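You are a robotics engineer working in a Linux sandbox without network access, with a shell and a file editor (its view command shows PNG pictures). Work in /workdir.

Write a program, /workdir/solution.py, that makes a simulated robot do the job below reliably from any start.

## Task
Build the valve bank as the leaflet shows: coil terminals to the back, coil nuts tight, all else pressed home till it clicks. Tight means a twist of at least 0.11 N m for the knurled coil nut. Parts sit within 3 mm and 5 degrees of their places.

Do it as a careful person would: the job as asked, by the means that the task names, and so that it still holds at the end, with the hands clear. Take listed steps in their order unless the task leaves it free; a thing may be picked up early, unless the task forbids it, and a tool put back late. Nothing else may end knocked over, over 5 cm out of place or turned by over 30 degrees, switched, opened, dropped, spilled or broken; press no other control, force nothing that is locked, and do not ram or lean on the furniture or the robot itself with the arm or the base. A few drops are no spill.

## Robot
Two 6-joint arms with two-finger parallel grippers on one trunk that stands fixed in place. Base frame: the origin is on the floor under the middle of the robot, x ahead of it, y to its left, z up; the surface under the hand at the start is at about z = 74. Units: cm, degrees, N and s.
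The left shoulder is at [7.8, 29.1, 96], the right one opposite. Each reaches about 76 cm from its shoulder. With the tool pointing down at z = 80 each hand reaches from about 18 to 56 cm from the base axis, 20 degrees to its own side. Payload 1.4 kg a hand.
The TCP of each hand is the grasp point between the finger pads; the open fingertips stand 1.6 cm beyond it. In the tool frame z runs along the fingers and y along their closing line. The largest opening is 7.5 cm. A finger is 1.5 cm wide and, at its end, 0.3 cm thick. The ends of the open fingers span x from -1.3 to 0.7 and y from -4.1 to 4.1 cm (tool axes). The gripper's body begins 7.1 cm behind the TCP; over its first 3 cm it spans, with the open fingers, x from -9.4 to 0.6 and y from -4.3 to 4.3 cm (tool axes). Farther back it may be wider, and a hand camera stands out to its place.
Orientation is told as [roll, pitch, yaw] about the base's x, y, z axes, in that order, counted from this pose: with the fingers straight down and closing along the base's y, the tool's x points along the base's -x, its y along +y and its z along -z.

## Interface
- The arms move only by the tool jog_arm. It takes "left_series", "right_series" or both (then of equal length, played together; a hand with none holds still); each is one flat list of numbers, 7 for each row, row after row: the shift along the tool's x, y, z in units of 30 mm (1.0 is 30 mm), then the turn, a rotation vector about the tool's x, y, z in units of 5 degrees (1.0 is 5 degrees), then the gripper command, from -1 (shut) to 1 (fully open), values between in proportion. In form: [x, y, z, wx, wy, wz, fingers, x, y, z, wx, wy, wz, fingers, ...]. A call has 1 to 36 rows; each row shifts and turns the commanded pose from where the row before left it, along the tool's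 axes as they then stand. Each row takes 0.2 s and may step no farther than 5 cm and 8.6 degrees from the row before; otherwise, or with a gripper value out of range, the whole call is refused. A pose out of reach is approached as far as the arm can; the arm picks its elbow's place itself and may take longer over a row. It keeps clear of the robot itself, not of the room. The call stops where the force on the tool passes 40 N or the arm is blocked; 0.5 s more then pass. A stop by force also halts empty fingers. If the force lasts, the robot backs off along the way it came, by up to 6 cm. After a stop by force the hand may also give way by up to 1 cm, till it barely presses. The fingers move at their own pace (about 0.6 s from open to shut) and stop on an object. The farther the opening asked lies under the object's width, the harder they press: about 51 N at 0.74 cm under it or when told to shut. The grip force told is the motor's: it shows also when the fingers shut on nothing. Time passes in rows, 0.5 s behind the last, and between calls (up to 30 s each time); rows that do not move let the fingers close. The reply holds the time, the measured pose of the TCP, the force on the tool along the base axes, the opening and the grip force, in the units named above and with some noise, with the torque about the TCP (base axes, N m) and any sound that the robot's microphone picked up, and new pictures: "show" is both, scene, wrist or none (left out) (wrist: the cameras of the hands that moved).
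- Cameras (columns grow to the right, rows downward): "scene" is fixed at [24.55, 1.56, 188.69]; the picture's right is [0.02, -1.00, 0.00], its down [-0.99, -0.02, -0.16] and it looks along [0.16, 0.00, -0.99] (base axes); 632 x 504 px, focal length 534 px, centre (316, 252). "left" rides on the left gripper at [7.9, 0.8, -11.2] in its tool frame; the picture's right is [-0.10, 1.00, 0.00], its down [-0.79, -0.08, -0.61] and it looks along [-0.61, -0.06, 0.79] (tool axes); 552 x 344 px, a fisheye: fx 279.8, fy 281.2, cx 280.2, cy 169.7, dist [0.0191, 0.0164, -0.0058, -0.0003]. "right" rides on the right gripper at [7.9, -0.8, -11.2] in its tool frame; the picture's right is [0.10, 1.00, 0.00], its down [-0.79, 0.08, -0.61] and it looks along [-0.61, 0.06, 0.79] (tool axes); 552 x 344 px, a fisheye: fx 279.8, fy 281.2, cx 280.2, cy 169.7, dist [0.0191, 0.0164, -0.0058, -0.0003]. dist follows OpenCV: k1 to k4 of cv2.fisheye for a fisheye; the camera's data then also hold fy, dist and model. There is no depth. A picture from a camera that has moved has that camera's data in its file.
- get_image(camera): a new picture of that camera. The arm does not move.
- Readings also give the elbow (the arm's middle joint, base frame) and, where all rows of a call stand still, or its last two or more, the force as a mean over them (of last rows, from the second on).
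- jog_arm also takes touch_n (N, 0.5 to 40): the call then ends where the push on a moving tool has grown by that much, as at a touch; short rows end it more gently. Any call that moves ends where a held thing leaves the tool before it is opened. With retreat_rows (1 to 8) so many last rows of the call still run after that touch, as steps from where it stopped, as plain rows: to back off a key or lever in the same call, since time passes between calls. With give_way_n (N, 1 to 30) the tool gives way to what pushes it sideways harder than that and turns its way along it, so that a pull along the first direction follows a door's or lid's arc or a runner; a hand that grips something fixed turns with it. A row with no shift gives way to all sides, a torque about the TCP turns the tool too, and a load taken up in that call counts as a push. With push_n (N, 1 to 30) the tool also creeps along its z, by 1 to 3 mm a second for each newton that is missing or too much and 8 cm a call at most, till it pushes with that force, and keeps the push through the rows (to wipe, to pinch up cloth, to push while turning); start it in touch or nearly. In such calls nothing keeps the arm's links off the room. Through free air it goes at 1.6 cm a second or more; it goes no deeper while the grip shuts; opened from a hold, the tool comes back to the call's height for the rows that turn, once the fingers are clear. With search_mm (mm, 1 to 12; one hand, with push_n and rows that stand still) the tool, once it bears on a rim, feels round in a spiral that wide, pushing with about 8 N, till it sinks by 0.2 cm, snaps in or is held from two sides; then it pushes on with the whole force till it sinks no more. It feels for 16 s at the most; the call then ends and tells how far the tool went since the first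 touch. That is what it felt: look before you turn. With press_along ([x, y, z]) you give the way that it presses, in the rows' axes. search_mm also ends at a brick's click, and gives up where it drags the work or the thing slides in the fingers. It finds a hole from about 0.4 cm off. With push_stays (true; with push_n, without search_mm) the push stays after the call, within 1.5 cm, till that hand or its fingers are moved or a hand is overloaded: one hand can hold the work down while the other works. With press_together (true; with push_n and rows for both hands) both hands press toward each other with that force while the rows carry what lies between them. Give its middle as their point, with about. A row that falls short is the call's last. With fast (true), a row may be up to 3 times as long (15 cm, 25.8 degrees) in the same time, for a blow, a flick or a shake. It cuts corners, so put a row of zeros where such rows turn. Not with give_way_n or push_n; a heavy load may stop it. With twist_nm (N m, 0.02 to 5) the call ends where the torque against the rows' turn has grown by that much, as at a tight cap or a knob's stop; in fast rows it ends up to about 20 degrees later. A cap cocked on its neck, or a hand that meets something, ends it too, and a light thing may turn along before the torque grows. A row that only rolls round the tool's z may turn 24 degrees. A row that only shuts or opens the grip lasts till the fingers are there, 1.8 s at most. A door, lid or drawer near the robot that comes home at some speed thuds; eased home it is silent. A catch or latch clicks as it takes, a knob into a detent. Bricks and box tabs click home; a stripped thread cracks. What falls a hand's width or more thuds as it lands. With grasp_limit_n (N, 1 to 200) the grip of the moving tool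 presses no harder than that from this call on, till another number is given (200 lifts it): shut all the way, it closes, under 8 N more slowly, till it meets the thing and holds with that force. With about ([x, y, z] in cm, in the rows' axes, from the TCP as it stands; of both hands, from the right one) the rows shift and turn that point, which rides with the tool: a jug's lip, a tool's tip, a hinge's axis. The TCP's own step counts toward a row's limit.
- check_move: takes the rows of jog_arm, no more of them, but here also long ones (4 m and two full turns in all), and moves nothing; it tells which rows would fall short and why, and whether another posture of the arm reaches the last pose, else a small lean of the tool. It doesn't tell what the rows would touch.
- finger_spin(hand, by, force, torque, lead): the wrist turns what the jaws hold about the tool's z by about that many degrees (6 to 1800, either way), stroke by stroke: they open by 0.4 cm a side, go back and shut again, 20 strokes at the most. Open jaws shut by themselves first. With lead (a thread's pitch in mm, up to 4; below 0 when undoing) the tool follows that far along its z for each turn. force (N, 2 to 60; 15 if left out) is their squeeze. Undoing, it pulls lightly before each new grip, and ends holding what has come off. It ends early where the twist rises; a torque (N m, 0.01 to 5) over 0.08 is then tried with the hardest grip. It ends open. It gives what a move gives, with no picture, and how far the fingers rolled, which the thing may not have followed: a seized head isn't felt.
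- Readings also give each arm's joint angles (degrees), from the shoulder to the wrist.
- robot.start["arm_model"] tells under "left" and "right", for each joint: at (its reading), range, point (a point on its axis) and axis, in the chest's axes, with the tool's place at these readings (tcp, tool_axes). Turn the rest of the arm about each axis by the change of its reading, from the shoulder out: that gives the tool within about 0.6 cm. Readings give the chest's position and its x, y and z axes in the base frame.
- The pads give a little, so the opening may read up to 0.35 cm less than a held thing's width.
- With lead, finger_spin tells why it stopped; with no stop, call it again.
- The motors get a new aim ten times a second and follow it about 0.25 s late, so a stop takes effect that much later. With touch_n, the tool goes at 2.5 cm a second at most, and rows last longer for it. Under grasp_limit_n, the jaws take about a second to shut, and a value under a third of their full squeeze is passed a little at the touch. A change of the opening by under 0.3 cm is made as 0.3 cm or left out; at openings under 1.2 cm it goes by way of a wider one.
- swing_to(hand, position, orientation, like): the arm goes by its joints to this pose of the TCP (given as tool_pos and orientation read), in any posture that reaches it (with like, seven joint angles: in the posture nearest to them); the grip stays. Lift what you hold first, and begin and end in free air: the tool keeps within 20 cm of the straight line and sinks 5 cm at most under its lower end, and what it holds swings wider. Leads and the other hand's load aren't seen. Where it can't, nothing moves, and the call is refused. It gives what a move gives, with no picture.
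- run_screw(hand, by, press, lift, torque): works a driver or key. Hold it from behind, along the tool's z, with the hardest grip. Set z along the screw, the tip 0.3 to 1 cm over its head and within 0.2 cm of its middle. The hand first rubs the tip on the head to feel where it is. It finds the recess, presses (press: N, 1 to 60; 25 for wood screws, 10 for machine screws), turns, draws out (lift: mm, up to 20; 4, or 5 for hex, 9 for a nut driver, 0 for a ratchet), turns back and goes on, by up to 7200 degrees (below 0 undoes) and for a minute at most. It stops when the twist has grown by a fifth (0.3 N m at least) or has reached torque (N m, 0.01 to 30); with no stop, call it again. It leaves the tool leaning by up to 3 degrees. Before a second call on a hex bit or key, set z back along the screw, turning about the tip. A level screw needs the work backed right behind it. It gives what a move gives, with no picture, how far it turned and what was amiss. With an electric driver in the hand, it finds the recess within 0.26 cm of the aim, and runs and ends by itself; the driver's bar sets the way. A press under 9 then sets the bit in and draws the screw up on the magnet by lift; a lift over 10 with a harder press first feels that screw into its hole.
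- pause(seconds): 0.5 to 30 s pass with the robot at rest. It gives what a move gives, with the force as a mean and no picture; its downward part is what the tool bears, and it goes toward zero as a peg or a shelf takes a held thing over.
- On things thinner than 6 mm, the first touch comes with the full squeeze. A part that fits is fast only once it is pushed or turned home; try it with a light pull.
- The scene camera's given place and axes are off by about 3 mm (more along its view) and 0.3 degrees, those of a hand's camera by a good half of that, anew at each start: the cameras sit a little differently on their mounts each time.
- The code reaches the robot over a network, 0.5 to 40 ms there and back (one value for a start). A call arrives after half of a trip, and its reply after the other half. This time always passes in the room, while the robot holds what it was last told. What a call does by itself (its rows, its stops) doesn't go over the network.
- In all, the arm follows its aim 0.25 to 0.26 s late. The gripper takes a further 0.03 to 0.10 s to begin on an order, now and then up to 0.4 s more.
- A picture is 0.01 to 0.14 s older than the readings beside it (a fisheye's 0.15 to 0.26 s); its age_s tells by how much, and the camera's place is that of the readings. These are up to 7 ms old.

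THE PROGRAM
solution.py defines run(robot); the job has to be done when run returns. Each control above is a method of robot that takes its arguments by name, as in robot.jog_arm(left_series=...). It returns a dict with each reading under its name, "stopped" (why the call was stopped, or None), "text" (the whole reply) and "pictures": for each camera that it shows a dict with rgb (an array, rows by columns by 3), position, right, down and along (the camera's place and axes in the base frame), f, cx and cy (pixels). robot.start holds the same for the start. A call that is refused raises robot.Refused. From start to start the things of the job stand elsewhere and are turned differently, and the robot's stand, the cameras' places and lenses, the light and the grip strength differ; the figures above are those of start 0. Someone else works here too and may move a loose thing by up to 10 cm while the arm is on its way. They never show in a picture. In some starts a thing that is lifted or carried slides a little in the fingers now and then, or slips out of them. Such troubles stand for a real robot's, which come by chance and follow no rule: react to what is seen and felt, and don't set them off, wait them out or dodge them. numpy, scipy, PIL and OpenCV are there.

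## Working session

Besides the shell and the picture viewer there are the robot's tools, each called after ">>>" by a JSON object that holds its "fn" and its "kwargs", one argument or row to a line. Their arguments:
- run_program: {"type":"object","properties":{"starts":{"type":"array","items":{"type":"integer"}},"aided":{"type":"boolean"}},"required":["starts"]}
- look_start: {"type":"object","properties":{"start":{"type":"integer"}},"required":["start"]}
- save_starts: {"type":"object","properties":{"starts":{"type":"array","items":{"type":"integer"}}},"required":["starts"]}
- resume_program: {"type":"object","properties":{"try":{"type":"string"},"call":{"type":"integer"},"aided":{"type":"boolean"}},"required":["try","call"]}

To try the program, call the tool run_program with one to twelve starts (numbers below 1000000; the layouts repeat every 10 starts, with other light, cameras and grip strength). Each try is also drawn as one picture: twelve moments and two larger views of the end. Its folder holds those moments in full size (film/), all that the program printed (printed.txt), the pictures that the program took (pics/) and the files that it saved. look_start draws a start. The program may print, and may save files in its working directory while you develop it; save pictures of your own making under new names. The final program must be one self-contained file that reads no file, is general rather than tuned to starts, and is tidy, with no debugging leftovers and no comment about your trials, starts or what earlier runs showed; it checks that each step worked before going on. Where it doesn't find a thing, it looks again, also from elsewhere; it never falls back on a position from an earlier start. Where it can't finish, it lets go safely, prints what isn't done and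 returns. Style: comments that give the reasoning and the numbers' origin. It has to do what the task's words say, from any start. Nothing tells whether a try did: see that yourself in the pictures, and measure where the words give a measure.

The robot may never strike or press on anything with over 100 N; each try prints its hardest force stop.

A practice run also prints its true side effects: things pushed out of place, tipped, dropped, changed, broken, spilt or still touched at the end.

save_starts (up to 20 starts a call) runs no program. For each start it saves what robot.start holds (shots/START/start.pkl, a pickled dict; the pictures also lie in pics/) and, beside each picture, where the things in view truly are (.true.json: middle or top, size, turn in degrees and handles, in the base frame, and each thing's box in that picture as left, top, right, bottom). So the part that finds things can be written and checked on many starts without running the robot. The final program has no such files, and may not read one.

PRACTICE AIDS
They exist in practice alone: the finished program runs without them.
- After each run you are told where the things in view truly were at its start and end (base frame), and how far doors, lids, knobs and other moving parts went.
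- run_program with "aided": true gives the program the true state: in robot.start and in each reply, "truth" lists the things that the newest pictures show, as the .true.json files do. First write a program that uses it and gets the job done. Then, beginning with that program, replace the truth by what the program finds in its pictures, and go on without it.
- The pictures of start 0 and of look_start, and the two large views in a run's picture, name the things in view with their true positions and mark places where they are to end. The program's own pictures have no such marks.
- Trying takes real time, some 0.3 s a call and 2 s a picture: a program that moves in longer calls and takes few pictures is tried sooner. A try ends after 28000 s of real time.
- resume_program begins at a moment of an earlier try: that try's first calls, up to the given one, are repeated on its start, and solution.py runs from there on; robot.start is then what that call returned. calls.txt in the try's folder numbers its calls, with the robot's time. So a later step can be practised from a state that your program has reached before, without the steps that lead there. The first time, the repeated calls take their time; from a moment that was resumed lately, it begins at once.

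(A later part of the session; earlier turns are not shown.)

```bash
cd /workdir && cat src/i_job.py
```

```text
# ---------------------------------------------------------------- the job

class Step:
    """One part of the leaflet: its place on the manifold, how deep it goes in (cm), and the steps that it sits on."""

    def __init__(self, name, kind, place, depth, *hosts):
        self.name, self.kind, self.place, self.depth, self.hosts = name, kind, place, depth, hosts
        self.thing, self.done, self.tries = None, False, 0
        # A nut is let go on the tip of its tube, after a first twist of 4 times 15 degrees at least.
        self.run, self.lift = (4, 0.0) if kind is NUT_KIND else (0, depth)
        self.seat = self.start = self.support = None

    def locate(self, manifold):
        self.seat = manifold @ self.place
        self.start = shift(0, 0, self.depth - self.lift) @ self.seat
        self.support = self.seat[2, 3] + self.depth * (self.kind in (STOPPER, SILENCER, NIPPLE, GAUGE))


def leaflet_steps():
    """The parts in the leaflet's order."""
    *valves, plate = [Step(kind.name, kind, shift(0.08, y, DECK), PIN) for kind, y in zip(VALVES + [PLATE], STATIONS)]
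    coils = [Step("coil on the " + v.name, COIL_KIND, v.place @ shift(TUBE, 0, BODY), TIP - BODY, v) for v in valves]
    nuts = [Step("nut on the " + v.name, NUT_KIND, c.place @ shift(0, 0, COIL), TIP - BODY - COIL, v, c)
            for v, c in zip(valves, coils)]

    def plug(name, kind, port, *hosts):
        stem = kind.solid.pegs[0, 4]
        return Step(name, kind, port @ shift(0, 0, -stem), stem, *hosts)

    stoppers = [plug("stopper in the " + v.name, STOPPER, v.place @ shift(FRONT_PORT, 0, BODY), v) for v in valves[2:]]
    # In each pair of end ports the back one comes first, since the hand comes in from the front.
    names, kinds = ("back silencer", "front silencer", "gauge", "nipple"), (SILENCER, SILENCER, GAUGE, NIPPLE)
    ends = [plug(name, kind, shift(*port, DECK)) for name, kind, port in zip(names, kinds, END_PORTS)]
    return valves + [plate] + coils + nuts + stoppers + ends


class Job:
    """Works through the leaflet. One hand works at a time, while the other waits at the side."""

    def __init__(self, robot):
        self.robot, self.steps, self.bench = robot, leaflet_steps(), None
        self.hands = [Hand(robot, side) for side in ("left", "right")]
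        self.cleared = []           # spots from which a part was to be moved early
        self.unsure = False         # whether a mishap calls for a new look at everything
        for hand in self.hands:
            hand.reset_aim()

    def use(self, hand):
        self.hands[hand is self.hands[0]].park()
        if not hand.calibrated:
            hand.calibrate()
        return hand

    def handiest(self, price_for):
        """The hand with the lowest price, or the one that is already out if it is nearly as good."""
        prices = [price_for(hand)[0] + 3 * (abs(hand.q[0]) > PARK[0] - 6) for hand in self.hands]
        if min(prices) == np.inf:
            raise Snag("neither hand can get there")
        return self.use(self.hands[np.argmin(prices)])

    # -- finding

    def survey(self):
        for hand in self.hands:
            hand.park()
        data = self.robot.get_image(camera="scene") #DEBUG
        REC.append(dict(tag='survey',t=self.hands[0].reply['time'],side='scene',pic=small(data['pictures']['scene']),truth=data.get('truth'))); log('    look',len(REC)-1,'survey') #DEBUG
        picture = Picture(data["pictures"]["scene"])
        if self.bench is None:
            self.bench = Bench(picture)
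            for hand in self.hands:
                hand.bench = self.bench
            for step in self.steps:
                step.locate(self.bench.manifold.pose)
        self.bench.survey(picture, [step.kind for step in self.steps if not step.thing])

    def hunt(self, kind):
        """Seeks a part that the scene camera does not show clearly with the hand cameras.

        First come the likely spots on the open bench, then all of the bench, then the spots on and by other things.
        """
        bench, (x, y, _) = self.bench, self.bench.manifold.middle
        likely, doubtful = [[(spot, 2.5, 0) for spot in spots] for spots in bench.suspects(kind)]
        # The strip right behind the bank shows only from the side.
        behind = [(np.array([x + 8, y + 9 * side, TABLE]), 10, -75 * side) for side in (1, -1)]
        grid = [(np.array([ahead, across, TABLE]), 12, 0) for ahead in (48, 62, 35) for across in (8, -8, 28, -28, 46, -46)]
        for spot, reach, yaw in likely + behind + grid + doubtful:
            hand = self.use(min(self.hands, key=lambda h: norm(h.base - spot)))
            TAG[0]='hunt '+kind.name #DEBUG
            with contextlib.suppress(Snag):
                picture = hand.view(spot, 9 + reach / 2, yaw, 10)
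                finder, level = Finder(picture, hand.others(), bench.covers), bench.floor[cells(spot)] if reach < 3 else TABLE
                spots = [spot] if reach < 3 else [s for p in (kind.paint, "steel") for s in finder.seeds(p, kind.solid.radius, spot, reach)[:2]]
                for near in spots:
                    place, share = finder.identify(Thing(kind, shift(near[0], near[1], level) @ kind.rests[0]), 2.5, level)
                    if share > 0.4 and bench.is_new(Thing(kind, place), 2):
                        say('== hunted',kind.name,place[:3,3],kind.rest_of(place),share) #DEBUG
                        return bench.loose.append(Thing(kind, place))
        bench.mirages = [thing for thing in bench.mirages if thing.kind is not kind]
        raise Snag("it is nowhere to be seen")

    # -- fetching

    def confirm(self, thing):
        """Looks at a part from where the camera sees it best; if it is not there, it was moved or was a glint or a shadow."""
        hand = self.use(min(self.hands, key=lambda h: norm(h.base - thing.middle)))
        TAG[0]='confirm '+thing.kind.name #DEBUG
        if not any(hand.sight(hand.view(thing.middle, 10, yaw, 15), thing) for yaw in (0, 30)):
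            self.bench.mirages.append(thing)
            raise Snag("the part is not where it was")

    def approach(self, plan, aside, limit):
        """Brings a hand over the part and has a close look, till the best grip is the one that the hand is set for."""
        thing, hand = plan.thing, None

        def favour(picks):
            price = self.bench.shunned(picks.tool)
            if hand is None:
                return price
            return price + 1.5 * (picks.arm != self.hands.index(hand)) + np.minimum(norm(turn_of(inverse(hand.tool) @ picks.tool)) / 20, 2)

        for _ in range(5):
            choice = plan.choose(favour, aside, limit)
            if choice is None:
                return None
            picks, best, _ = choice
            tool = picks.tool[best]
            say('   pick',thing.kind.name,'LR'[picks.arm[best]],thing.middle,'lean',np.degrees(np.arcsin(-tool[2,0])),'yaw',np.degrees(np.arctan2(-tool[0,1],tool[1,1])),'w',plan.grips.widths[picks.grip[best]],'$',picks.price[best],plan.total,choice[2],picks.skewed[best],quiet=True) #DEBUG
            if hand is self.hands[picks.arm[best]] and norm(turn_of(inverse(hand.tool) @ tool)) < 20:
                return choice
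            hand = self.use(self.hands[picks.arm[best]])
            self.bench.failed.append(tool)
            hand.hover(tool, 4.5, 7.5)
            TAG[0]='pick '+thing.kind.name #DEBUG
            if hand.sight(hand.look(), thing):
                self.bench.failed.pop()
            else:
                self.confirm(thing)
                hand = None
        raise Snag("the looks at the part do not agree")

    def fetch(self, thing, step, aside=False, limit=13):
        """Picks a part up, setting it down and gripping it anew until a hand holds it as its seat needs.

        With aside it is only taken to a free spot. Gives the hand, or None if all grips cost more than the limit.
        """
        plan = Plan(self.bench, self.hands, thing, step)
        for _ in range(6):
            choice = self.approach(plan, aside, limit)
            if choice is None:
                return None
            picks, best, home = choice
            hand, grip = self.hands[picks.arm[best]], picks.grip[best]
            self.bench.failed.append(picks.tool[best])
            point, width = carry(picks.places[picks.place[best]], plan.grips.points[grip]), plan.grips.widths[grip]
            holds = hand.grasp(thing, picks.tool[best], point, width, picks.widest(hand, best, width))
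            self.bench.failed.pop()
            if not holds:
                continue
            if home:
                return hand
            TAG[0]='put' #DEBUG
            stop = plan.stops.best(picks.arm[best], grip, plan.onward)
            hand.set_down(plan.stops.places[plan.stops.place[stop]], plan.stops.tool[stop], plan.stops.gap[stop])
            if aside:
                return hand
        raise Snag("no grip suits the seat")

    def step_for(self, kind):
        return next(step for step in self.steps if step.kind is kind and not step.thing)

    def awkward(self, thing):
        """Whether a part has fallen on the bank, or lies behind it where it will be hard to get at once that has grown."""
        x, y, z = carry(inverse(self.bench.manifold.pose), thing.middle)
        if sum(norm(thing.middle - spot) < 1.5 for spot in self.cleared) > 2 or not -5 < x < 25:
            return False
        if x < 5:
            return z > DECK
        last = max(k for k, step in enumerate(self.steps) if step.kind is thing.kind)
        others, bank = self.bench.things(thing), [Thing(step.kind, step.seat) for step in self.steps[:last] if not step.thing]
        later = pick_price(self.hands, others + bank, thing)
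        log('   later',thing.kind.name,thing.middle,later) #DEBUG
        return later > 7 and later >= pick_price(self.hands, others, thing) + 1.5

    def bring_forward(self):
        """Moves such parts to a free spot first."""
        while len(self.cleared) < 30 and (thing := next(filter(self.awkward, self.bench.loose), None)):
            say('== early',thing.kind.name,thing.middle) #DEBUG
            self.cleared.append(thing.middle)
            if not self.fetch(thing, self.step_for(thing.kind), aside=True):
                self.make_way(thing)

    def best_drag(self, thing, others):
        """The cheapest way to drag a part to where a hand can take it: the price of both, the hand, its pose, the way and the force."""
        points, best = carry(thing.pose, thing.kind.solid.points), (40.0, None, None, None, None)
        level, heights, ways = points[:, 2].min(), height_map(others), []
        for length, ahead in itertools.product((6, 10, 16), spin(EZ, ROUND)[:, :3, 0]):
            # The fingers start 1 cm off and the soft arm trails its command, so the part gets some 2 cm less far.
            way, end = length * ahead, (length - 2) * ahead
            swath = heights[cells(points + np.linspace(0.05, 1.0, 16)[:, None, None] * way)] > level + 0.1
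            # A part on the bank may brush what stands there, but it has to end on the bare bench, far from the edge.
            if (swath.mean() <= 0.1 * (level > TABLE + 1) and heights[cells(points + end)].max() < TABLE + 0.1
                    and self.bench.covers(thing.middle + way + 12 * ahead)):
                there = Thing(thing.kind, shift(end + (TABLE - level) * EZ) @ thing.pose)
                # Where it still cannot be taken, getting it nearer to a shoulder is progress too.
                nearer = max(min(norm((there.middle - hand.base)[:2]) for hand in self.hands) - 40, 16)
                ways.append((min(pick_price(self.hands, others, there), nearer) + 0.3 * length, way))
        space = Space(others, level)
        for (price, way), hand in itertools.product(sorted(ways, key=lambda w: w[0]), self.hands):
            if price + 1 < best[0] and norm((thing.middle - hand.base)[:2]) < 76:
                more, tool, force = hand.drag_pose(space, thing, way)
                best = (price + more, hand, tool, way, force) if price + more < best[0] else best
        return best

    def make_way(self, thing):
        """For a part that is hard to take: moves a neighbour that is in the way, drags it clear, or else makes do."""
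        self.confirm(thing)
        price, hand, tool, way, force = self.best_drag(thing, self.bench.things(thing))
        bold = pick_price(self.hands, self.bench.things(thing), thing, True)
        say('== hard',thing.kind.name,thing.middle,price,bold,way) #DEBUG
        for other in sorted(self.bench.loose, key=lambda t: norm(t.middle - thing.middle))[1:4]:
            without = self.bench.things(thing, other)
            eased = min(pick_price(self.hands, without, thing, True), self.best_drag(thing, without)[0])
            if eased + 4 <= min(price, bold) and norm(other.middle - thing.middle) < 15:
                say('== blocker',other.kind.name,other.middle,eased) #DEBUG
                if self.fetch(other, self.step_for(other.kind), aside=True):
                    return
        if hand and price < bold + 8:
            TAG[0]='drag'; say('== drag',thing.kind.name,thing.middle,way,'lean',np.degrees(np.arccos(-tool[2,2])),tool[:3,:3].ravel()) #DEBUG
            self.use(hand).drag(thing, tool, way, force)
            self.survey()
        elif not self.fetch(thing, self.step_for(thing.kind), aside=True, limit=99):
            raise Snag("no hand can take it")

    # -- building

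    def place(self, step):
        """Fetches a step's part and puts it on its seat; gives the hand and whether it clicked."""
        for _ in range(5):
            if not self.bench.at_hand(step.kind):
                self.survey()
            if not self.bench.at_hand(step.kind):
                self.hunt(step.kind)
            self.bring_forward()
            things = sorted(self.bench.at_hand(step.kind), key=lambda t: norm(t.middle - step.seat[:3, 3])
                            + 30 * sum(norm(t.middle - tool[:3, 3]) < 3 for tool in self.bench.failed))
            for thing in things:
                hand = self.fetch(thing, step)
                if hand:
                    TAG[0]='insert '+step.name #DEBUG
                    return hand, hand.insert(step)
            if things:
                self.make_way(things[0])
        raise Snag("no hand can take it")

    def check(self, step, hand=None):
        """Measures how far a part is off its seat, from where a hand is or else from other sides; None if it is gone."""
        TAG[0]='check '+step.name #DEBUG
        off = hand.see_fitted(hand.look(), step) if hand else None
        for yaw in (0, 35, -35):
            if off is None:
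                hand = self.use(self.hands[int(step.seat[1, 3] < 0)])
                off = hand.see_fitted(hand.view(step.seat[:3, 3], 8, yaw, 25), step)
        say('    off',step.name,off,[x[1:] for x in truths(hand.reply,step.thing.middle,1.5) if step.kind.name.split()[0] in x[0]]) #DEBUG
        return off

    def secure(self, step, hand=None, clicked=False):
        """Sees to it that a part that is on its seat is home, or tight."""
        for tries in range(4):
            off = self.check(step, hand)
            if off is None and not clicked:
                self.bench.built.remove(step.thing)
                step.thing = None
                raise Snag("the part is not on its seat")
            high = 0 if off is None else off[2]
            # A part may have clicked unheard; then it lies about flush, and two more pushes change nothing.
            if (high < 0.3 and (clicked or step.kind is COIL_KIND) if step.kind in (COIL_KIND, NUT_KIND)
                    else clicked or high < 0.6 and tries > 1):
                return
            if step.kind is NUT_KIND:
                hand, clicked = self.handiest(lambda h: h.stroke_pose(step)), True
                TAG[0]='screw' #DEBUG
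                hand.tighten(step, high)
            else:
                hand = self.handiest(lambda h: h.tap_pose(step))
                TAG[0]='tap' #DEBUG
                clicked = hand.tap(step)
        raise Snag("the part does not go home")

    def recover(self):
        """Empties the hands and has a new look at the bench."""
        for hand in self.hands:
            try:
                hand.check_load()
                if hand.thing:
                    hand.put_away()
            except Snag:
                if hand.thing:
                    hand.let_go(0.7)
        self.survey()

    def attempt(self, name, tries, action):
        """Tries an action, with a fresh look after each mishap; tells whether it worked."""
        for _ in range(tries):
            try:
                if self.unsure:
                    self.recover()
                self.unsure = True
                action()
                self.unsure = False
                return True
            except (Snag, self.robot.Refused, ValueError, IndexError) as snag:
                print(f"{name}: {snag}")
                log('SNAG',name,repr(snag),[f.name for f in __import__('traceback').extract_tb(snag.__traceback__)][-4:]) #DEBUG
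        return False

    def next_step(self):
        """The first step that is left. One that has failed 8 times waits till the end, and gets 4 more tries then."""
        for hand in self.hands:
            # A pop tells that something near the hand has been levered out, so all that is pressed home again.
            for spot, step in itertools.product(hand.pops, self.steps):
                step.done &= step.kind in (COIL_KIND, NUT_KIND) or norm((step.seat[:3, 3] - spot)[:2]) > 6
            hand.pops = []
        left = [step for step in self.steps if not step.done and step.tries < 12 and all(host.done for host in step.hosts)]
        return min(left, key=lambda step: step.tries // 8, default=None)

    def build(self):
        if not self.attempt("survey", 3, self.survey):
            return
        # Plans count on each arm's true reach, so both are calibrated first.
        for hand in self.hands[::-1]:
            self.attempt("calibration", 2, lambda: self.use(hand))
        while step := self.next_step():
            if SKIP(step): step.tries=99; continue #DEBUG
            if not step.tries: say('=====',step.name,self.hands[0].reply['time'],self.hands[1].reply['time'],round(time.time()-T0)); dump() #DEBUG
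            step.tries += 1
            step.done = self.attempt(step.name, 1, lambda: self.secure(step, *([] if step.thing else self.place(step))))


def run(robot):
    job = Job(robot)
    try:
        job.build()
    finally:
        dump() #DEBUG
        for hand in job.hands:
            job.attempt("clearing the hands", 2, hand.park)
    missing = [step.name for step in job.steps if not step.done]
    print("Not done: " + ", ".join(missing) if missing else "The valve bank is built.")
```

```bash
cd /workdir && cat src/h_hand.py
```

```text
# ---------------------------------------------------------------- the hands
LOOSE = spread(0.3, 0.3, 0.02, 0.2, 0.2, 6)             # how far a part at rest may be from where it is thought
SEATED = spread(0.05, 0.05, 0.04, 1.0, 0.5, 0.7)
EXACT = spread(0.01, 0.01, 0.01, 0.03, 0.03, 0.03)
FINGERTIP = np.array([0.2, 0, 1.6])
PITCH = 0.125                                           # cm that a nut sinks in a turn, as the pictures show


def resting(kind, place, level):
    """The pose at rest on this level that is nearest to a measured one."""
    down = -place[2, :3]
    if kind.round:
        place = place @ spin(EZ, np.degrees(np.arctan2(down[1], down[0])))
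    rest = kind.rests[kind.rest_of(place)]
    twist = place[:3, :3] @ rest[:3, :3].T
    yaw = np.degrees(np.arctan2(twist[1, 0] - twist[0, 1], twist[0, 0] + twist[1, 1]))
    return shift(*carry(place, kind.solid.middle)[:2], level) @ spin(EZ, yaw) @ rest


def tip_poses(spot, roll=0):
    """Tool poses, by lean and ROUND yaw, whose fingertips reach down to a spot."""
    tools = spin(EZ, ROUND) @ DOWN @ spin(EY, -np.arange(-20.0, 61 if roll else 51, 5))[:, None] @ spin(EZ, roll) @ shift(-FINGERTIP)
    tools[..., :3, 3] += spot - np.multiply.outer(lowest_tip(tools), EZ)
    return tools


class Hand(Arm):
    """An arm that knows the bench and what it holds."""

    def __init__(self, robot, side):
        super().__init__(robot, side)
        self.bench, self.thing, self.calibrated = None, None, False
        self.held, self.pinch, self.clarity = None, None, 0.0       # the part's pose and gripped point in the tool

    def own_shapes(self):
        """What of the hand and its load can hide things from its camera."""
        load = [(self.thing.kind.solid, self.tool @ self.held)] if self.thing else []
        return [(finger_shape(self.width), self.tool), (RAIL, self.tool)] + load

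    def check_load(self):
        if self.thing and self.width < 0.3:
            self.bench.loose.remove(self.thing)
            self.thing = None
            raise Snag("the part slipped out of the fingers")

    def prices(self, space, tools, width, gap_):
        """Space.price for any array of tool poses."""
        flat = tools.reshape(-1, 4, 4)
        return space.price(self, flat, np.full(len(flat), width), np.full(len(flat), gap_)).reshape(tools.shape[:-2])

    # -- going about

    def route(self, goal, opening, margin):
        """Joint postures up from here, and over and down to a goal posture, as low over the bench as is safe."""
        things = self.bench.things(self.thing) if self.bench else []
        # Whatever someone else may have moved is no higher than a standing valve.
        heights = np.maximum(widened(height_map(things), margin + 0.4) + margin, TABLE + TIP + 0.5)
        points = np.vstack([HAND_BODY, *finger_points(np.eye(4), np.array([self.width, opening or self.width]), 0.0)]
                           + ([carry(self.held, self.thing.kind.solid.points[::5]) + [0, 0, 1]] if self.thing else []))

        def above(q):
            tool = self.true_pose(q)
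            ups = shift(np.outer(np.arange(0, 0.99 - min(headroom(heights, carry(tool, points)), 0)), EZ)) @ tool
            column = self.joints_for(ups)[1:]
            return np.vstack([q, column[np.cumprod(self.room(column) > -2).astype(bool)]])

        up, down = above(self.q), above(goal)[::-1]
        over = np.linspace(up[-1], down[0], int(np.abs(down[0] - up[-1]).max() / 4) + 2)
        # Where the straight way in the joints is too low, the shoulder lifts the whole arm over it.
        lifts = np.arange(0, 70, 1.5)
        low = headroom(heights, carry(self.true_pose(over[:, None] - lifts[:, None] * np.eye(6)[1]), points)) < -0.3
        need = (low * (lifts + 1.5)).max(axis=1)
        over[:, 1] -= np.minimum(np.maximum.accumulate(need), np.maximum.accumulate(need[::-1])[::-1])
        return np.vstack([up[2::2], over[:1]]), np.vstack([over[1:], down[1::2], goal])

    def travel(self, goal, opening=None, margin=1.6):
        """Goes to a tool pose or posture. Friction alone can trip the force stop, so a stop is tried again."""
        goal = goal if goal.ndim == 1 else self.joints_for(goal)
        if self.room(goal) < -5:
            raise Snag("out of reach")
        for tries in range(3):
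            up, onward = self.route(goal, opening, margin + tries)
            self.follow(up, 2.0 / (1 + tries))
            if not self.halted:
                self.follow(onward, 3.5 / (1 + tries), grip=None if opening is None else opening / 3.75 - 1)
            self.check_load()
            if not self.halted:
                return
        raise Snag("the arm was stopped on its way")

    def hover(self, tool, height, opening):
        """Goes so high above a tool pose, or as much higher as the opened fingers need to be clear of everything."""
        points = finger_points(shift(0, 0, height) @ tool, np.array([opening]), 0.0)[0]
        short = -headroom(widened(height_map(self.bench.things()), 0.8) + 0.5, points)
        self.travel(self.raised(tool, height + max(short, 0)), opening)

    def rise(self, height):
        self.follow(self.line(self.raised(self.true_pose(self.q), height)), 1.5 if height > 0 else 0.8, rest=2 * (height < 0))

    def park(self):
        goal = PARK * [self.outward, 1, 1, 1, 1, 1]
        if np.abs(self.q - goal).max() > 6:
            self.travel(goal, margin=3.0)

    def view(self, centre, height, yaw, lean):
        """A picture of a spot from above, turned by yaw from the way that the arm reaches out."""
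        facing = np.degrees(np.arctan2(*(centre - self.base)[1::-1]))
        tool = shift(centre + height * EZ) @ spin(EZ, facing + yaw) @ shift(-8, 0, 0) @ DOWN @ spin(EY, -lean)
        nearer = self.joints_for(shift(np.outer(np.arange(35.0), unit((self.base - centre) * [1, 1, 0]))) @ tool)
        self.travel(nearer[np.argmax((self.room(nearer) > 8) & (nearer[:, 2] > 45))], 7.5, 3.0)
        return self.look()

    def calibrate(self):
        """Looks at its own fingers and at the manifold from three sides, which fixes most of the arm's unknowns."""
        for height, yaw, lean in ((14, 0, 10), (12, 45, 25), (12, -45, 20)):
            picture = self.view(self.bench.manifold.pose[:3, 3] + [0, 8 * self.outward, 0], height, yaw, lean)
            self.observe(picture, self.own_shapes()[:1], self.own_shapes()[1:], self.tool[:3, 3], 9 * EXACT, carried=True)
            self.calibrated |= self.see_bank(picture)
        if not self.calibrated:
            raise Snag("the hand camera does not find the manifold")

    # -- looking

    def others(self, *but):
        return shapes(self.bench.things(self.thing, *but)) + self.own_shapes()

    def see_bank(self, picture):
        manifold = self.bench.manifold
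        # The fit turns about the piece of the manifold that is nearest to the hand.
        centre = carry(manifold.pose, [0, np.clip(carry(inverse(manifold.pose), self.tool[:3, 3])[1], -15, 15), DECK])
        return self.observe(picture, shapes([manifold]), self.others(manifold), centre, EXACT, least=0.45) is not None

    def see_seat(self, picture, step):
        """The motion from where a step's seat should be to where the picture shows it, or None."""
        seen, hosts = self.see_bank(picture), [host.thing for host in step.hosts]
        fit = hosts and self.observe(picture, shapes(hosts), self.others(*hosts), hosts[0].pose[:3, 3], SEATED)
        return fit.motion if fit else np.eye(4) if seen else None

    def see_fitted(self, picture, step):
        """How far a part lies off its seat (cm and degrees), or None if it is not there."""
        motion = self.see_seat(picture, step)
        if motion is None:
            return None
        best = 0.38, None
        for high in np.arange(0, min(step.depth, 1.3) + 0.1, 0.4):
            place = motion @ shift(0, 0, high) @ step.seat
            fit = Fit(picture, [(step.kind.solid, place)], self.others(step.thing), place[:3, 3], spread(0.07, 0.07, 0.2, 2, 2, 3), 4, 2)
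            if fit.share > best[0] and fit.count > 20:
                best = fit.share, gap(motion @ step.seat if step.hosts else step.seat, fit.motion @ place)
                log('      fitted',step.name,high,fit.share,fit.count,best[1]); self.fits.append(fit) #DEBUG
        return best[1]

    def see_loose(self, picture, thing, reach):
        """Finds a part anew within reach of where it was; tells whether it is there."""
        kind, others = thing.kind, self.others(thing)
        level, starts = underside(kind, thing.pose), [(thing.pose, np.zeros(3), 0.45 if reach else 0.33)]
        place = Finder(picture, others, self.bench.covers).identify(thing, reach, level)[0] if reach else None
        if place is not None:
            guess = (carry(place, kind.solid.middle) - thing.middle) * [1, 1, 0]
            log('      find',kind.name,guess,np.argmax(-kind.downs@place[2,:3])) #DEBUG
            # A part that lies about where it was thought serves as a landmark for the arm.
            found = (shift(-guess) @ place, guess, 0.38) if norm(guess) < 1.2 else (place, guess * 1e-6, 0.38)
            # Seen from low down, colours may mislead; then the outline is sought where the part was.
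            starts.insert(0, found)
        for place, guess, least in starts:
            fit = self.observe(picture, [(kind.solid, place)], others, carry(place, kind.solid.middle), LOOSE, guess, least=least)
            if fit is not None:
                thing.pose = resting(kind, fit.motion @ place, level)
                return True
        return False

    def sight(self, picture, thing):
        """As see_loose within 2 cm, with the manifold as a landmark if it is near."""
        if norm(thing.middle - self.bench.manifold.middle) < 25:
            self.see_bank(picture)
        return self.see_loose(picture, thing, 2.0)

    def see_held(self, picture, slack, slides=(0.0, 0.6, 1.2, 1.8, -0.5)):
        """Measures how the part lies in the fingers, also if it has slid or swung; slack is in the bench's axes."""
        self.check_load()
        solid, place, centre = self.thing.kind.solid, self.tool @ self.held, carry(self.tool, self.pinch)
        others = self.others()[:-1]
        # The pads leave it free only to slide along them and to turn about the closing line.
        pads = np.linalg.inv(spread(9, 0.04, 9, 0.5, 20, 0.5 if self.width > 1 else 5, axes=self.tool))
        down, best = unit(np.cross(self.tool[:3, 1], np.cross(self.tool[:3, 1], EZ))), (0.0, None, 0.0)
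        for swing, slide in itertools.product((0, 12, -12, 25, -25), slides):
            start = pose(turn(swing * self.tool[:3, 1]), centre + slide * down) @ shift(-centre) @ place
            doubt = slack + (spread(0.15, 0.15, 0.3, 4, 4, 4) if swing or slide else 0)
            fit = Fit(picture, [(solid, start)], others, centre, np.linalg.inv(np.linalg.inv(doubt) + pads), 8, 2)
            # A change has to match clearly better than no change.
            merit = fit.share * fit.count / (fit.count + 20) - 0.08 * bool(swing or slide) - 0.005 * abs(swing)
            if merit > best[0]:
                best = merit, fit.motion @ start, fit.share
                log('      held',swing,slide,round(fit.share,2),fit.count,gap(place,best[1])); self.fits.append(fit) #DEBUG
            if best[2] > 0.78 * self.clarity:
                break
        if best[2] > 0.3:
            self.held, self.clarity = inverse(self.tool) @ best[1], max(best[2], 0.5)
        return best[2] > 0.3

    def see_collar(self, picture):
        """Tells whether a nut's collar, which has to face down, is on the side that was thought; it shows best in the fingers."""
        fits = [Fit(picture, [(NUT_KIND.solid, self.tool @ held)], self.others()[:-1], carry(self.tool, self.pinch),
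                    spread(0.15, 0.04, 0.2, 0.5, 3, 0.5, axes=self.tool), 8, 2) for held in (self.held, self.held @ OVER)]
        log('      collar',fits[0].share,fits[1].share) #DEBUG
        return fits[1].share < max(fits[0].share + 0.05, 0.4)

    # -- picking up and setting down

    def grasp(self, thing, tool, point, width, gap_):
        """From above the part: goes down round a point of it, looks once more, shuts, and measures the hold.

        Tells whether it holds the part as planned.
        """
        level, offset = underside(thing.kind, thing.pose), inverse(thing.pose) @ tool
        pinch, before = carry(inverse(tool), point), thing.middle
        self.open(width + 2 * gap_)
        self.follow(self.line(self.raised(tool, 3.0)), 2.0)
        if not self.see_loose(self.look(), thing, 0):
            raise Snag("the part is not where it was")
        goal = shift(thing.middle - before) @ tool
        self.poise(self.raised(goal, 3.0), pinch, 0, 0.6, 0.3 * gap_ + 0.05, 3)
        self.rise(goal[2, 3] + 0.5 - self.tool[2, 3])
        # Where the fingertips come close to the bench, they go on till they touch it, which tells the height best.
        air = finger_points(goal, np.array([width]), gap_, False)[..., 2].min() - level
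        touched = air < 0.3
        self.poise(goal, pinch, *((0.5, 0.45) if touched else (0, 0.2)), 0.14, 3)
        if touched:
            self.lower(self.tool[2, 3] - goal[2, 3] + air + 0.8, pinch)
            self.relax()
        low = finger_points(self.tool, np.array([self.width]), 0.0, False)[..., 2].min()
        log('      touch',touched,air,low-level) #DEBUG
        miss = gap(goal, self.tool)
        if miss[2] > 0.6 or norm(miss[:2]) > 0.7:
            log('    landed',miss) #DEBUG
            raise Snag("a finger has landed on something")
        self.shut()
        log('    grasp',thing.kind.name,'width',self.width,width,self.reply[self.side+'_finger_force'],gap(self.tool,goal)) #DEBUG
        # The pads give 0.15 cm at most; the next size of any part is a fifth more or less.
        if not width - 0.3 < self.width < 1.15 * width:
            self.open(max(self.width, width) + 2 * gap_)
            raise Snag("the fingers missed the part")
        held = inverse(shift(0, 0, level - low if touched and low - level < 0.5 else 0) @ self.tool) @ thing.pose
        # Shutting squares the part to the pads and centres it between them.
        centre, closing = carry(held @ inverse(thing.pose), point + thing.middle - before), (held @ offset)[:3, 1]
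        self.thing, self.pinch, self.clarity = thing, centre * [1, 0, 1], 0.5
        self.held = pose(turn(np.degrees(np.cross(closing, EY))), self.pinch) @ shift(-centre) @ held
        picture = self.look()
        self.see_held(picture, spread(0.3, 0.3, 0.04 if touched else 0.15, 1.5, 1.5, 5), [0.0])
        if thing.kind is NUT_KIND and not self.see_collar(picture):
            thing.pose = resting(NUT_KIND, self.tool @ self.held @ OVER, level)
            self.let_go(gap_)
        return self.thing is not None

    def let_go(self, gap_):
        self.relax()
        self.open(self.width + 0.1 + 2 * gap_)
        self.thing = None

    def set_down(self, place, tool, gap_):
        """Puts the part on a place, with the hand about at this tool pose."""
        thing = self.thing
        if thing.kind.round:
            roll = inverse(place) @ tool @ self.held
            place = place @ spin(EZ, np.degrees(np.arctan2(roll[1, 0] - roll[0, 1], roll[0, 0] + roll[1, 1])))
        self.travel(self.raised(place @ inverse(self.held), 2.5))
        self.see_held(self.look(), spread(0.08, 0.08, 0.3, 3, 3, 3))
        goal = place @ inverse(self.held)
        self.poise(goal, self.pinch, 0.8, 0.6, 0.4, 4)
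        self.lower(self.tool[2, 3] - goal[2, 3] + 1.0, self.pinch)
        self.check_load()
        thing.pose = resting(thing.kind, self.tool @ self.held, TABLE)
        self.let_go(gap_)

    def put_away(self):
        """Sets the part down at a free spot, however it lies in the fingers."""
        kind, others = self.thing.kind, self.bench.things(self.thing)
        rests = np.vstack([alike(kind, rest) for rest in kind.rests])
        spots = shift(self.bench.free_spots(self.thing, 6))
        places = spots[:, None, None] @ spin(EZ, ROUND)[:, None] @ rests
        tools = places @ inverse(self.held)
        # Fingertips that stand out below the part leave it a little way to fall.
        fall = np.maximum(TABLE + 0.1 + np.abs(tools[..., 2, 1]) * (self.width / 2 + 1) - lowest_tip(tools), 0)
        tools[..., 2, 3] += fall
        prices = self.prices(Space(others, TABLE), tools, self.width, 0.7) + 10 * fall + 20 * np.abs(tools[..., 2, 1])
        prices += 8 * (np.arange(len(rests)) >= len(rests) * kind.usual / len(kind.rests))
        best = np.unravel_index(prices.argmin(), prices.shape)
        self.set_down(shift(0, 0, fall[best]) @ places[best], tools[best], 0.7)

    def drag_pose(self, space, thing, way):
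        """The price and pose for moving a part along a way with the shut fingers, and how hard they are to bear down."""
        kind, heights, ahead, level = thing.kind, height_map([thing]), unit(way), underside(thing.kind, thing.pose)
        centre, height = np.r_[CORNER + CELL * np.array(ndimage.center_of_mass(heights - TABLE)), level], heights.max() - level
        # The fingers come down behind the part, with their flat edge or either back toward it. Best they lean along
        # the way, as a rake does; leaning across it they get less far, since the wrist gives.
        leans, rolls = np.arange(-57.5, 58, 5), DOWN @ spin(EZ, np.array([180.0, 90, 270]))
        beside = np.vstack([spin(EX, leans)[:, None] @ rolls, spin(EY, leans[leans > 0])[:, None] @ rolls]).reshape(-1, 4, 4)
        across = np.abs(beside[:, 1, 2])
        beside = spin(EZ, np.degrees(np.arctan2(ahead[1], ahead[0]))) @ beside
        beside[:, 2, 3] = level + 0.1 - finger_points(beside, np.zeros(len(beside)), 0.0)[..., 2].min(axis=1)
        # Their middle line passes behind the part's middle, at half its height or 0.8 cm.
        along = (level + min(height / 2, 0.8) - beside[:, 2, 3]) / beside[:, 2, 2]
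        beside[:, :2, 3] = centre[:2] - along[:, None] * beside[:, :2, 2]
        backs = shift(-np.outer(np.arange(1, 9, 0.2), ahead))[:, None] @ beside
        touch = headroom(widened(heights, 0.4), finger_points(backs.reshape(-1, 4, 4), np.zeros(len(beside) * len(backs)), 0.0)) < 0
        beside = backs[np.argmin(touch.reshape(len(backs), -1), axis=0), np.arange(len(beside))]
        # A drag by the top needs the least reach, but the tips often slip, and a small part may tip over.
        atop = np.vstack([tip_poses(centre - min(0.35 * kind.solid.radius, 0.6) * ahead, roll) for roll in (0, 60, -60, 90, -90)])
        atop = atop.reshape(-1, 4, 4)
        atop[:, 2, 3] -= headroom(widened(heights, 0.2), finger_points(atop, np.zeros(len(atop)), 0.0))
        tools = np.vstack([beside, atop])
        prices = self.prices(space, np.array([shift(share * way) @ tools for share in np.linspace(0, 1, 5)]), 0.0, 0.0).max(axis=0)
        prices += self.bench.shunned(tools) + np.r_[5 * across, np.full(len(atop), 10 if kind is PLATE else 16)]
        return prices.min(), tools[prices.argmin()], 1.5 if prices.argmin() < len(beside) else 6.0

    def drag(self, thing, goal, way, force):
        """Slides a part along a way with the shut fingertips, which bear down with so many N."""
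        before = thing.middle
        self.hover(goal, 3.0, 1.5)
        self.see_loose(self.look(), thing, 0)
        goal = shift(thing.middle - before) @ goal
        self.shut()
        self.poise(goal, FINGERTIP, 1.0, 0.5, 0.15, 10)
        self.lower(self.tool[2, 3] - goal[2, 3] + 0.9, FINGERTIP)
        log('    drag',way,force,gap(goal,self.tool),self.reply[self.side+'_ft_force']) #DEBUG
        self.bench.failed.append(goal)
        self.follow(self.line(shift(way) @ self.true_pose(self.q)), 0.6, push=force, rest=2)
        log('    dragged',gap(goal,self.tool),self.reply[self.side+'_ft_force'],self.halted) #DEBUG
        self.relax()
        self.rise(3.0)

    # -- fitting

    def way_in(self, space, step):
        """The pose, and the gap to open by, at which the part as it is really held is best put on its seat."""
        seats, best = alike(step.kind, step.start), (np.inf, None, None)
        tools = seats @ inverse(self.held)
        # If the fingertips land up to 0.4 cm before the part is home, a push on its top does the rest.
        tools = shift(np.outer(np.clip(step.support + 0.1 - lowest_tip(tools), 0, 0.4), EZ)) @ tools
        for gap_, extra_price in ((0.6, 0), (0.35, 3), (0.15, 8)):
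            prices = self.prices(space, tools, self.width, gap_) + extra_price
            prices = np.minimum(swept(prices, step.run), prices + 20)
            if prices.min() < best[0]:
                best = prices.min(), seats[prices.argmin()], gap_
        if best[0] == np.inf:
            raise Snag("the part sits askew in the fingers")
        return best[1:]

    def offer(self, step, beyond):
        """Lines the part up just above its seat, or so many cm beyond it as the camera looks, and lowers it.

        Gives the seat as last seen and the gap to open by.
        """
        space = Space(self.bench.things(self.thing), step.support, step.lift)
        start, gap_ = self.way_in(space, step)
        entry = shift(0, 0, step.lift)
        hover = self.over(entry @ start @ inverse(self.held), self.held[:3, 3], 2.3)
        if norm(gap(self.tool, hover)[:3]) > 2.5 or norm(gap(self.tool, hover)[3:]) > 10:
            self.travel(hover)
        motion, sure = np.eye(4), False
        for k in range(6):
            picture, before = self.look(), self.held
            seen = self.see_seat(picture, step)
            motion = motion if seen is None else seen
            sure = self.see_held(picture, spread(0.05, 0.05, 0.3, 2, 2, 2)) and (sure or seen is not None)
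            if norm(gap(before, self.held) / [1, 1, 1, 15, 15, 15]) > 0.35:
                gap_ = self.way_in(space, step)[1]
            aside = shift(beyond * unit((start[:3, 3] - picture.pose[:3, 3]) * [1, 1, 0]))
            goal, tip = aside @ entry @ motion @ start @ inverse(self.held), self.held[:3, 3]
            if not self.poise(goal, tip, 0.65, 0.35, 0.07 if k < 2 else 0.1, 10 if step.kind.round else 0.8) and (sure or k):
                break
        if not sure:
            raise Snag("the part or its seat is not in sight")
        log('    entry',k,gap(entry@motion@start,self.tool@self.held)) #DEBUG
        self.lower(self.tool[2, 3] - goal[2, 3] + 1.2, tip)
        self.check_load()
        return motion @ step.seat, gap_

    def arc(self, axis, tool, angles):
        """Joint postures that swing a tool pose round a vertical axis, as far as the arm can follow."""
        path = self.joints_for(shift(axis) @ spin(EZ, angles) @ shift(-axis) @ tool)
        return path[np.cumprod(self.room(path) > -1).astype(bool)]

    def twist(self, axis, angle, **options):
        """Turns what it grips clockwise, by the angle at most; tells how far it got."""
        before, path = self.tool, self.arc(axis, self.tool, np.linspace(0, -angle, int(angle / 7) + 2)[1:])
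        if len(path):
            self.follow(path, **options)
        return -gap(before, self.tool)[5]

    def catch(self, step, seat):
        """Starts a nut on its thread, which takes it within a quarter turn; a light pull then tells whether it has."""
        tip = self.held[:3, 3]
        self.press(tip, (3, 5))
        self.twist(seat[:3, 3], 100, push=4, rest=2)
        self.relax()
        before = self.tool[2, 3]
        self.send(self.paced([self.pressing(-3, tip)]), rest=1)
        log('      pull',self.tool[2,3]-before,gap(seat,self.tool@self.held),self.reply[self.side+'_ft_force']) #DEBUG
        return self.tool[2, 3] - before < 0.45

    def enter(self, step, seat):
        """Presses a part into its seat, feeling round for it if need be; tells whether it is in."""
        def inside():
            self.check_load()
            return self.clicked() or step.depth - (self.tool @ self.held - seat)[2, 3] > np.clip(step.depth / 2 - 0.25, 0, 0.7)

        tip = self.held[:3, 3]
        self.press(tip, (4, 8))
        if not inside():
            self.send([], rest=6, push_n=8, search_mm=4, press_along=(-self.tool[2, :3]).tolist())
            log('      search',carry(self.tool,tip)-seat[:3,3],self.reply['time']) #DEBUG
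        if inside() or step.depth == PIN:
            self.press(tip, (8, 12) if step.kind is COIL_KIND else (12, 16, 20, 24))
        if inside() and not self.clicked():
            # The part may have slid up the fingers rather than into its seat.
            self.relax()
            self.see_held(self.look(), spread(0.05, 0.05, 0.2, 2, 2, 2), (0.0, -0.5, -1.0))
        return inside()

    def insert(self, step):
        """Puts the held part on its seat, lets go and draws back; tells whether it clicked."""
        thing, kind, self.heard = self.thing, step.kind, ""
        # One camera tells distance worst, to some 1.5 mm, so further tries are made nearer and farther.
        for beyond in (0, -0.14, 0.14, -0.28, 0.28):
            seat, gap_ = self.offer(step, beyond)
            home = self.catch(step, seat) if kind is NUT_KIND else self.enter(step, seat)
            say('    pressed',step.name,home,self.clicked(),gap(seat, self.tool @ self.held)) #DEBUG
            if home:
                break
            self.relax()
            self.rise(2.0)
        else:
            raise Snag("the part does not find its seat")
        self.let_go(gap_)
        thing.pose, step.thing = step.seat, thing
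        self.bench.loose.remove(thing)
        self.bench.built.append(thing)
        self.rise(np.clip(carry(step.start, kind.solid.middle * 2)[2] + 0.8 - lowest_tip(self.tool), 2.0, 3.5))
        return self.clicked()

    def tap_pose(self, step):
        """The price and pose for pushing a part home with the shut fingertips."""
        top = (-0.2, 0, BODY) if step.kind in VALVES else (-1.15 * (step.kind is COIL_KIND), 0, 2 * step.kind.solid.middle[2])
        spot = carry(step.seat, top)
        tools = tip_poses(spot + 0.1 * EZ)
        prices = self.prices(Space(self.bench.things(), spot[2]), tools, 0.0, 0.0)
        return prices.min(), tools.reshape(-1, 4, 4)[prices.argmin()]

    def tap(self, step):
        """Pushes a part that stands proud home; tells whether it clicked."""
        goal, self.heard = self.tap_pose(step)[1], ""
        self.travel(self.over(goal, FINGERTIP, 3.5), 2.5)
        motion = self.see_seat(self.look(), step)
        goal = shift(0, 0, min(step.depth, 1.0)) @ (goal if motion is None else motion @ goal)
        self.shut()
        self.poise(goal, FINGERTIP, 0.7, 0.5, 0.1, 10)
        self.lower(self.tool[2, 3] - goal[2, 3] + 1.5, FINGERTIP)
        self.press(FINGERTIP, (5, 10, 15, 20, 24, 30))
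        self.relax()
        self.rise(3.0)
        self.open(4.5)
        return self.clicked()

    def stroke_pose(self, step):
        """The price, starting pose and angle of the best stroke that turns a nut."""
        # The fingertips stay 0.35 cm above the coil, which leaves them 0.85 cm of the nut.
        tools = tip_poses(step.seat[:3, 3] + 0.35 * EZ)
        prices = self.prices(Space(self.bench.things(step.thing), step.support), tools, 2.05, 0.9)
        prices = np.array([swept(prices, count) + 60 / count for count in range(2, 12)])
        count, lean, yaw = np.unravel_index(prices.argmin(), prices.shape)
        return prices.min(), tools[lean, yaw], 15.0 * (count + 2)

    def tighten(self, step, high):
        """Runs a nut down stroke by stroke and pulls it tight.

        Even a few N against the tube lever its valve over. So each grip is lined up with care and kept light,
        until the nut is nearly down; from then on a stroke ends at a twist well above the 0.11 N m asked.
        """
        _, start, span = self.stroke_pose(step)
        say('    stroke',_,span,np.degrees(np.arcsin(-start[2,0])),np.degrees(np.arctan2(-start[0,1],start[1,1]))) #DEBUG
        self.travel(self.over(start, FINGERTIP, 2.0), 3.8)
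        motion, misses, stops = np.eye(4), 0, 0
        for _ in range(int(3600 / span) + 6):
            step.thing.pose = shift(0, 0, high) @ step.seat
            seen = self.see_seat(self.look(), step)
            motion = motion if seen is None else seen
            axis = carry(motion, step.seat[:3, 3])
            goal = shift(axis - step.seat[:3, 3] + max(high - 0.25, 0) * EZ) @ start
            self.poise(shift(0, 0, 0.08) @ goal, FINGERTIP, 0, 0.2, 0.16, 10)
            turned, last, self.heard = 0.0, high < 0.02, ""
            e0=gap(goal,self.tool) #DEBUG
            if -0.2 < self.tool[2, 3] - goal[2, 3] < 0.4 and norm(gap(self.tool, goal)[:2]) < 0.5:
                self.shut(200 if last else 12)
            if 1.7 < self.width < 2.2:
                w0=self.width #DEBUG
                turned = self.twist(axis, span, push=1.5, **({"twist_nm": 0.25} if last else {}))
                stops = stops + 1 if "torque" in self.halted and (turned < 15 or not stops) else int("torque" in self.halted)
                high = max(high - turned / 360 * PITCH * (self.width > 1.7), 0)
            misses = misses + 1 if self.width < 1.7 or self.width > 2.2 else 0
            log('    stroke',round(high,2),e0[:3],'turned',turned,'z',self.tool[2,3]-goal[2,3],self.width,stops,self.heard,[x[1:] for x in truths(self.reply,axis,2) if 'nut' in x[0]]) #DEBUG
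            self.relax()
            self.open(3.8)
            if stops >= 2 or misses >= 3 or "pop" in self.heard:
                break
            # The open fingers go back a little higher, so that they clear the coil.
            back = np.linspace(-turned, 0, int(abs(turned) / 7) + 2)
            self.follow(self.arc(axis, self.over(goal, FINGERTIP, 0.6), back))
        step.thing.pose = step.seat
        self.rise(2.0)
        if stops < 2:
            raise Snag("the nut does not come tight")
```

```bash
cd /workdir && python3 dev/st.py 027 2>&1 | fold -w 230; cat dev/lg.sh; cat dev/rec.py
```

```text
## 027_start4
pre: | blue: R30 L20s! | green: L0 L-30 L20! | yellow: L-30 R20! | orange: L50 R20! | plate: <a finger has l> L30 R10! | coil blue: L20+ | coil green: L30+ | coil yellow: L40+ | coil orange: L0 R10+ | nut blue: L30+(15) | nut gree
n: R30+(14) | nut yellow: R20+(12) | nut orange: R40+(12) | stopper yellow: R35 R40sxsxsx! | stopper orange: R30 R50! | back silencer: R-30sxsx! | front silencer: R28s! | gauge: R40! | nipple: R10 R-30+t
## 027_start5
pre: | blue: R30 L10! | green: L50 L20! | yellow: L40 R20! | orange: L0 L-40 R20! | plate: R10! | coil blue: L20+ | coil green: L30+ | coil yellow: L40+ | coil orange: L50+ | nut blue: R30+(16) | nut green: R20+(15) | nut yellow: 
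R30+(12) | nut orange: R30+(12) | stopper yellow: R-10 R50! | stopper orange: L50+tt | back silencer: R-30! | front silencer: R-30! | gauge: L30! | nipple: R-30+t
## 027_start6
pre: | blue: R30 L40 <is not where i> R10! | green: L50 R20! | yellow: L50 R20! | orange: L10 R20! | plate: L30 R10! | coil blue: R30+ | coil green: R10+ | coil yellow: L20 R10+ | coil orange: L40 R10+ | nut blue: R20+(12) | nut g
reen: R10+(12) | nut yellow: R10+(12) | nut orange: R10+(12) | stopper yellow: R50! | stopper orange: R40 R50+tt | back silencer: <looks at do no> <looks at do no> <looks at do no> <looks at do no> <looks at do no> <looks at do no
> <looks at do no> R40! | front silencer: R50! | gauge: R20! | nipple: R30 R-30!
## 027_start8
pre: | blue: blk L30 drag <looks at do no> <looks at do no> <looks at do no> drag drag <is not where i> L40 R10s! | green: L0 L50 R20s! | yellow: L50 R20s! | orange: L20 L40 R20s! | plate: L0 R10! | coil blue: L30 R20+ | coil gree
n: L0 R20+ | coil yellow: R20s+ | coil orange: L0 R10+ | nut blue: R20+(14) | nut green: R20+(12) | nut yellow: R10+(12) | nut orange: <it is nowhere > <no hand can ta> <is not where i> <is not where i> <is not where i> <it is now
here > <it is nowhere > <it is nowhere > | stopper yellow: R40+t | stopper orange: R40! | back silencer: R20 R-30+t | front silencer: R10 R-30! | gauge: R20! | nipple: R10 R-30! <it is nowhere > R0 <fingers missed> R0 <fingers mis
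sed> <is not where i>
#!/bin/bash
# lg.sh RUN 'from' 'to' [grep -v pattern]
sed -n "/===== $2/,/===== ${3:-zzz}/p" /workdir/runs/$1/log.txt | grep -v "${4:-poise\|pulse\|obs \|held \|look \|found \|fitted\|press [0-9]}" | sed 's/; the commanded pose is now the measured one//; s/  */ /g' | cut -c1-${W:-190}

import pickle, time, os, sys
np.set_printoptions(precision=2,suppress=True,linewidth=200)
REC=[]; LAGS=[]
TAG=['']
LOGF=[None]
def log(*a):
    if LOGF[0] is None: LOGF[0]=open('log.txt','w',buffering=1)
    print(*[round(float(x),2) if isinstance(x,(float,np.floating)) else x for x in a],file=LOGF[0])
def say(*a,quiet=True):
    log(*a)
    if not quiet: print(*[round(float(x),2) if isinstance(x,(float,np.floating)) else x for x in a])
def small(p): return {**p,'rgb':cv2.imencode('.jpg',p['rgb'],[1,97,cv2.IMWRITE_JPEG_SAMPLING_FACTOR,cv2.IMWRITE_JPEG_SAMPLING_FACTOR_444])[1].tobytes()}
def dump():
    pickle.dump([{**r,'fits':[dict(pixels=f.edges.pixels.astype('f4'),matched=f.matched.astype('f2'),share=f.share) for f in r.get('fits',[]) if hasattr(f,'edges')]} for r in REC],open('rec.pkl','wb'))
    pickle.dump(LAGS,open('lags.pkl','wb'))
def extra(reply):
    return [l for l in reply['text'].split('\n') if not l.startswith(('time','left_','right_','chest','left j','right j','stops so far'))]
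def truths(reply,near,r=2.5):
    T=reply.get('truth'); T=T['things'] if isinstance(T,dict) else T
    return [(x['name'],x['centre'],x['yaw'],x['tilt']) for x in T or [] if norm(np.array(x['centre'])-near)<r]
T0=time.time()


def SKIP(step): return time.time()-T0>4500
```

```bash
cd /workdir && W=200 dev/lg.sh 027_start5 'stopper in the orange' 'back silencer' 'poise\|pulse\|obs \|held \|found ' | head -90
```

```text
===== stopper in the orange valve 902.2 2537.6 1220
 later gauge [59.87 -0.4 76.09] 5.38
 pick stopper L [ 37.68 -20.96 74.63] lean 50.0 yaw -74.82 w 1.27 $ 2.48 11.37 True False
 look 187 pick stopper 2563.2
 rest 0 18.45 3.4 0.97 46
 find stopper [ 0. -0.18 -0. ] 0
 pick stopper L [ 37.59 -21.03 74.63] lean 50.0 yaw -73.68 w 1.27 $ 2.48 11.37 True False
 look 188 pick stopper 2567.5
 lower 0.95 0.95 [-0.02 1.01 -0. -0.02 0.01 -0.07] [-1.82 1.4 ]
 lower 1.32 1.32 [-0. 0.58 0.08 -0.08 -0.01 -0.01] [-1.82 1.4 ]
 touch True 0.12 0.09
 grasp stopper width 1.15 1.27 60.1 [-0.12 -0.03 -0.01 1.06 -0.35 0.4 ]
 look 189 pick stopper 2578.0
 look 190 insert stopper in the orange valve 2587.7
 lower 1.68 1.76 [ 0.04 1.73 0.16 -0.05 -0.05 -0.06] [-1.84 1.4 ]
 look 191 insert stopper in the orange valve 2595.5
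 entry 1 [ 0.1 -0.11 0.66 -0.96 0.93 0.13]
 lower 1.87 1.98 [ 0.01 1.36 -0.05 -0.22 0.12 -0.07] [-1.84 1.4 ]
 press 4 [ 46.25 -12.66 79.23] [1.9, -1.7, 2.2] 1.15 
 press 8 [ 46.32 -12.66 79.24] [1.3, -4.9, 11.3] 1.15 
 press 12 [ 46.27 -12.79 79.28] [0.2, 1.5, 13.9] 1.15 
 !! ['stopped in row 2 (left hand): the arm was blocked']
 press 16 [ 46.31 -12.54 79.2 ] [1.1, -2.5, 0.8] 1.15 stopped in row 2 (left hand): the arm was blocked
 look 192 insert stopper in the orange valve 2605.2
 pressed stopper in the orange valve True False [ 0.06 0.02 -0.1 -0.76 0.67 15.33]
 look 193 check stopper in the orange valve 2610.0
 fitted stopper in the orange valve 0.0 0.95 42 [ 0.01 0. 0.09 -0.17 0.29 -0. ]
 fitted stopper in the orange valve 0.4 0.98 44 [-0.01 -0. 0.45 0.03 -0.28 0. ]
 fitted stopper in the orange valve 0.8 1.0 49 [-0.02 -0. 0.74 0.27 -0.73 0. ]
 off stopper in the orange valve [-0.02 -0. 0.74 0.27 -0.73 0. ] [([45.8, -11.8, 80.9], -161.0, 0)]
 look 194 tap 2619.7
 lower 1.52 1.54 [-0.03 1.3 0.12 -0.06 0. -0.04] [-1.9 1.4]
 lower 2.33 2.38 [ 0. 1.94 0.11 -0.09 -0.02 0.01] [-1.9 1.4]
 press 5 [ 46.1 -12.34 82.48] [-2.3, 0.9, 6.1] 0.0 
 press 10 [ 46.09 -12.41 82.52] [0.0, 1.0, 11.3] 0.0 
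 press 15 [ 46.01 -12.41 82.49] [-0.4, 0.6, 16.9] 0.0 
 press 20 [ 45.85 -12.38 82.3 ] [-1.6, 2.9, 22.0] 0.0 
 !! ['stopped in row 2 (left hand): the arm was blocked (hand on something outside)']
 press 24 [ 45.92 -12.24 82.36] [-1.1, 1.5, 0.8] 0.0 stopped in row 2 (left hand): the arm was blocked (hand on something outside)
 press 30 [ 46.03 -12.65 82.43] [-2.1, 2.8, 1.9] 0.0 
 look 195 check stopper in the orange valve 2642.7
 fitted stopper in the orange valve 0.0 0.57 78 [-0.01 -0.02 0.16 0.65 -0.38 -0.02]
 fitted stopper in the orange valve 0.4 0.59 78 [-0.02 -0.03 0.39 0.27 -0.69 -0.04]
 off stopper in the orange valve [-0.02 -0.03 0.39 0.27 -0.69 -0.04] [([45.8, -12.1, 81.0], -161.0, 4)]
 look 196 tap 2646.7
 lower 2.26 2.28 [ 0.04 2.4 0.21 -0.19 -0.1 -0.01] [-1.91 1.4 ]
 lower 2.1 2.12 [ 0.02 1.6 0.1 -0.1 -0.02 -0. ] [-1.91 1.4 ]
 press 5 [ 46.13 -12.77 82.61] [0.0, -0.9, 9.1] 0.0 
 press 10 [ 45.93 -12.55 82.49] [0.5, -0.1, 14.4] 0.0 
 press 15 [ 45.69 -12.38 82.27] [0.4, -1.8, 19.6] 0.0 
 press 20 [ 45.67 -12.39 82.27] [1.7, -0.8, 24.1] 0.0 
 !! ['stopped in row 2 (left hand): the arm was blocked (hand on something outside)']
 press 24 [ 45.34 -11.88 82. ] [-0.9, 1.0, 1.3] 0.0 stopped in row 2 (left hand): the arm was blocked (hand on something outside)
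 press 30 [ 45.45 -12.06 81.99] [-1.5, 2.9, 5.1] 0.0 
 look 197 check stopper in the orange valve 2670.0
 fitted stopper in the orange valve 0.0 0.65 73 [ 0. -0.01 0.12 0.01 -0.02 -0. ]
 off stopper in the orange valve [ 0. -0.01 0.12 0.01 -0.02 -0. ] [([45.8, -11.9, 81.0], 160.0, 1)]
===== back silencer 2670.0 2548.8 1276
```

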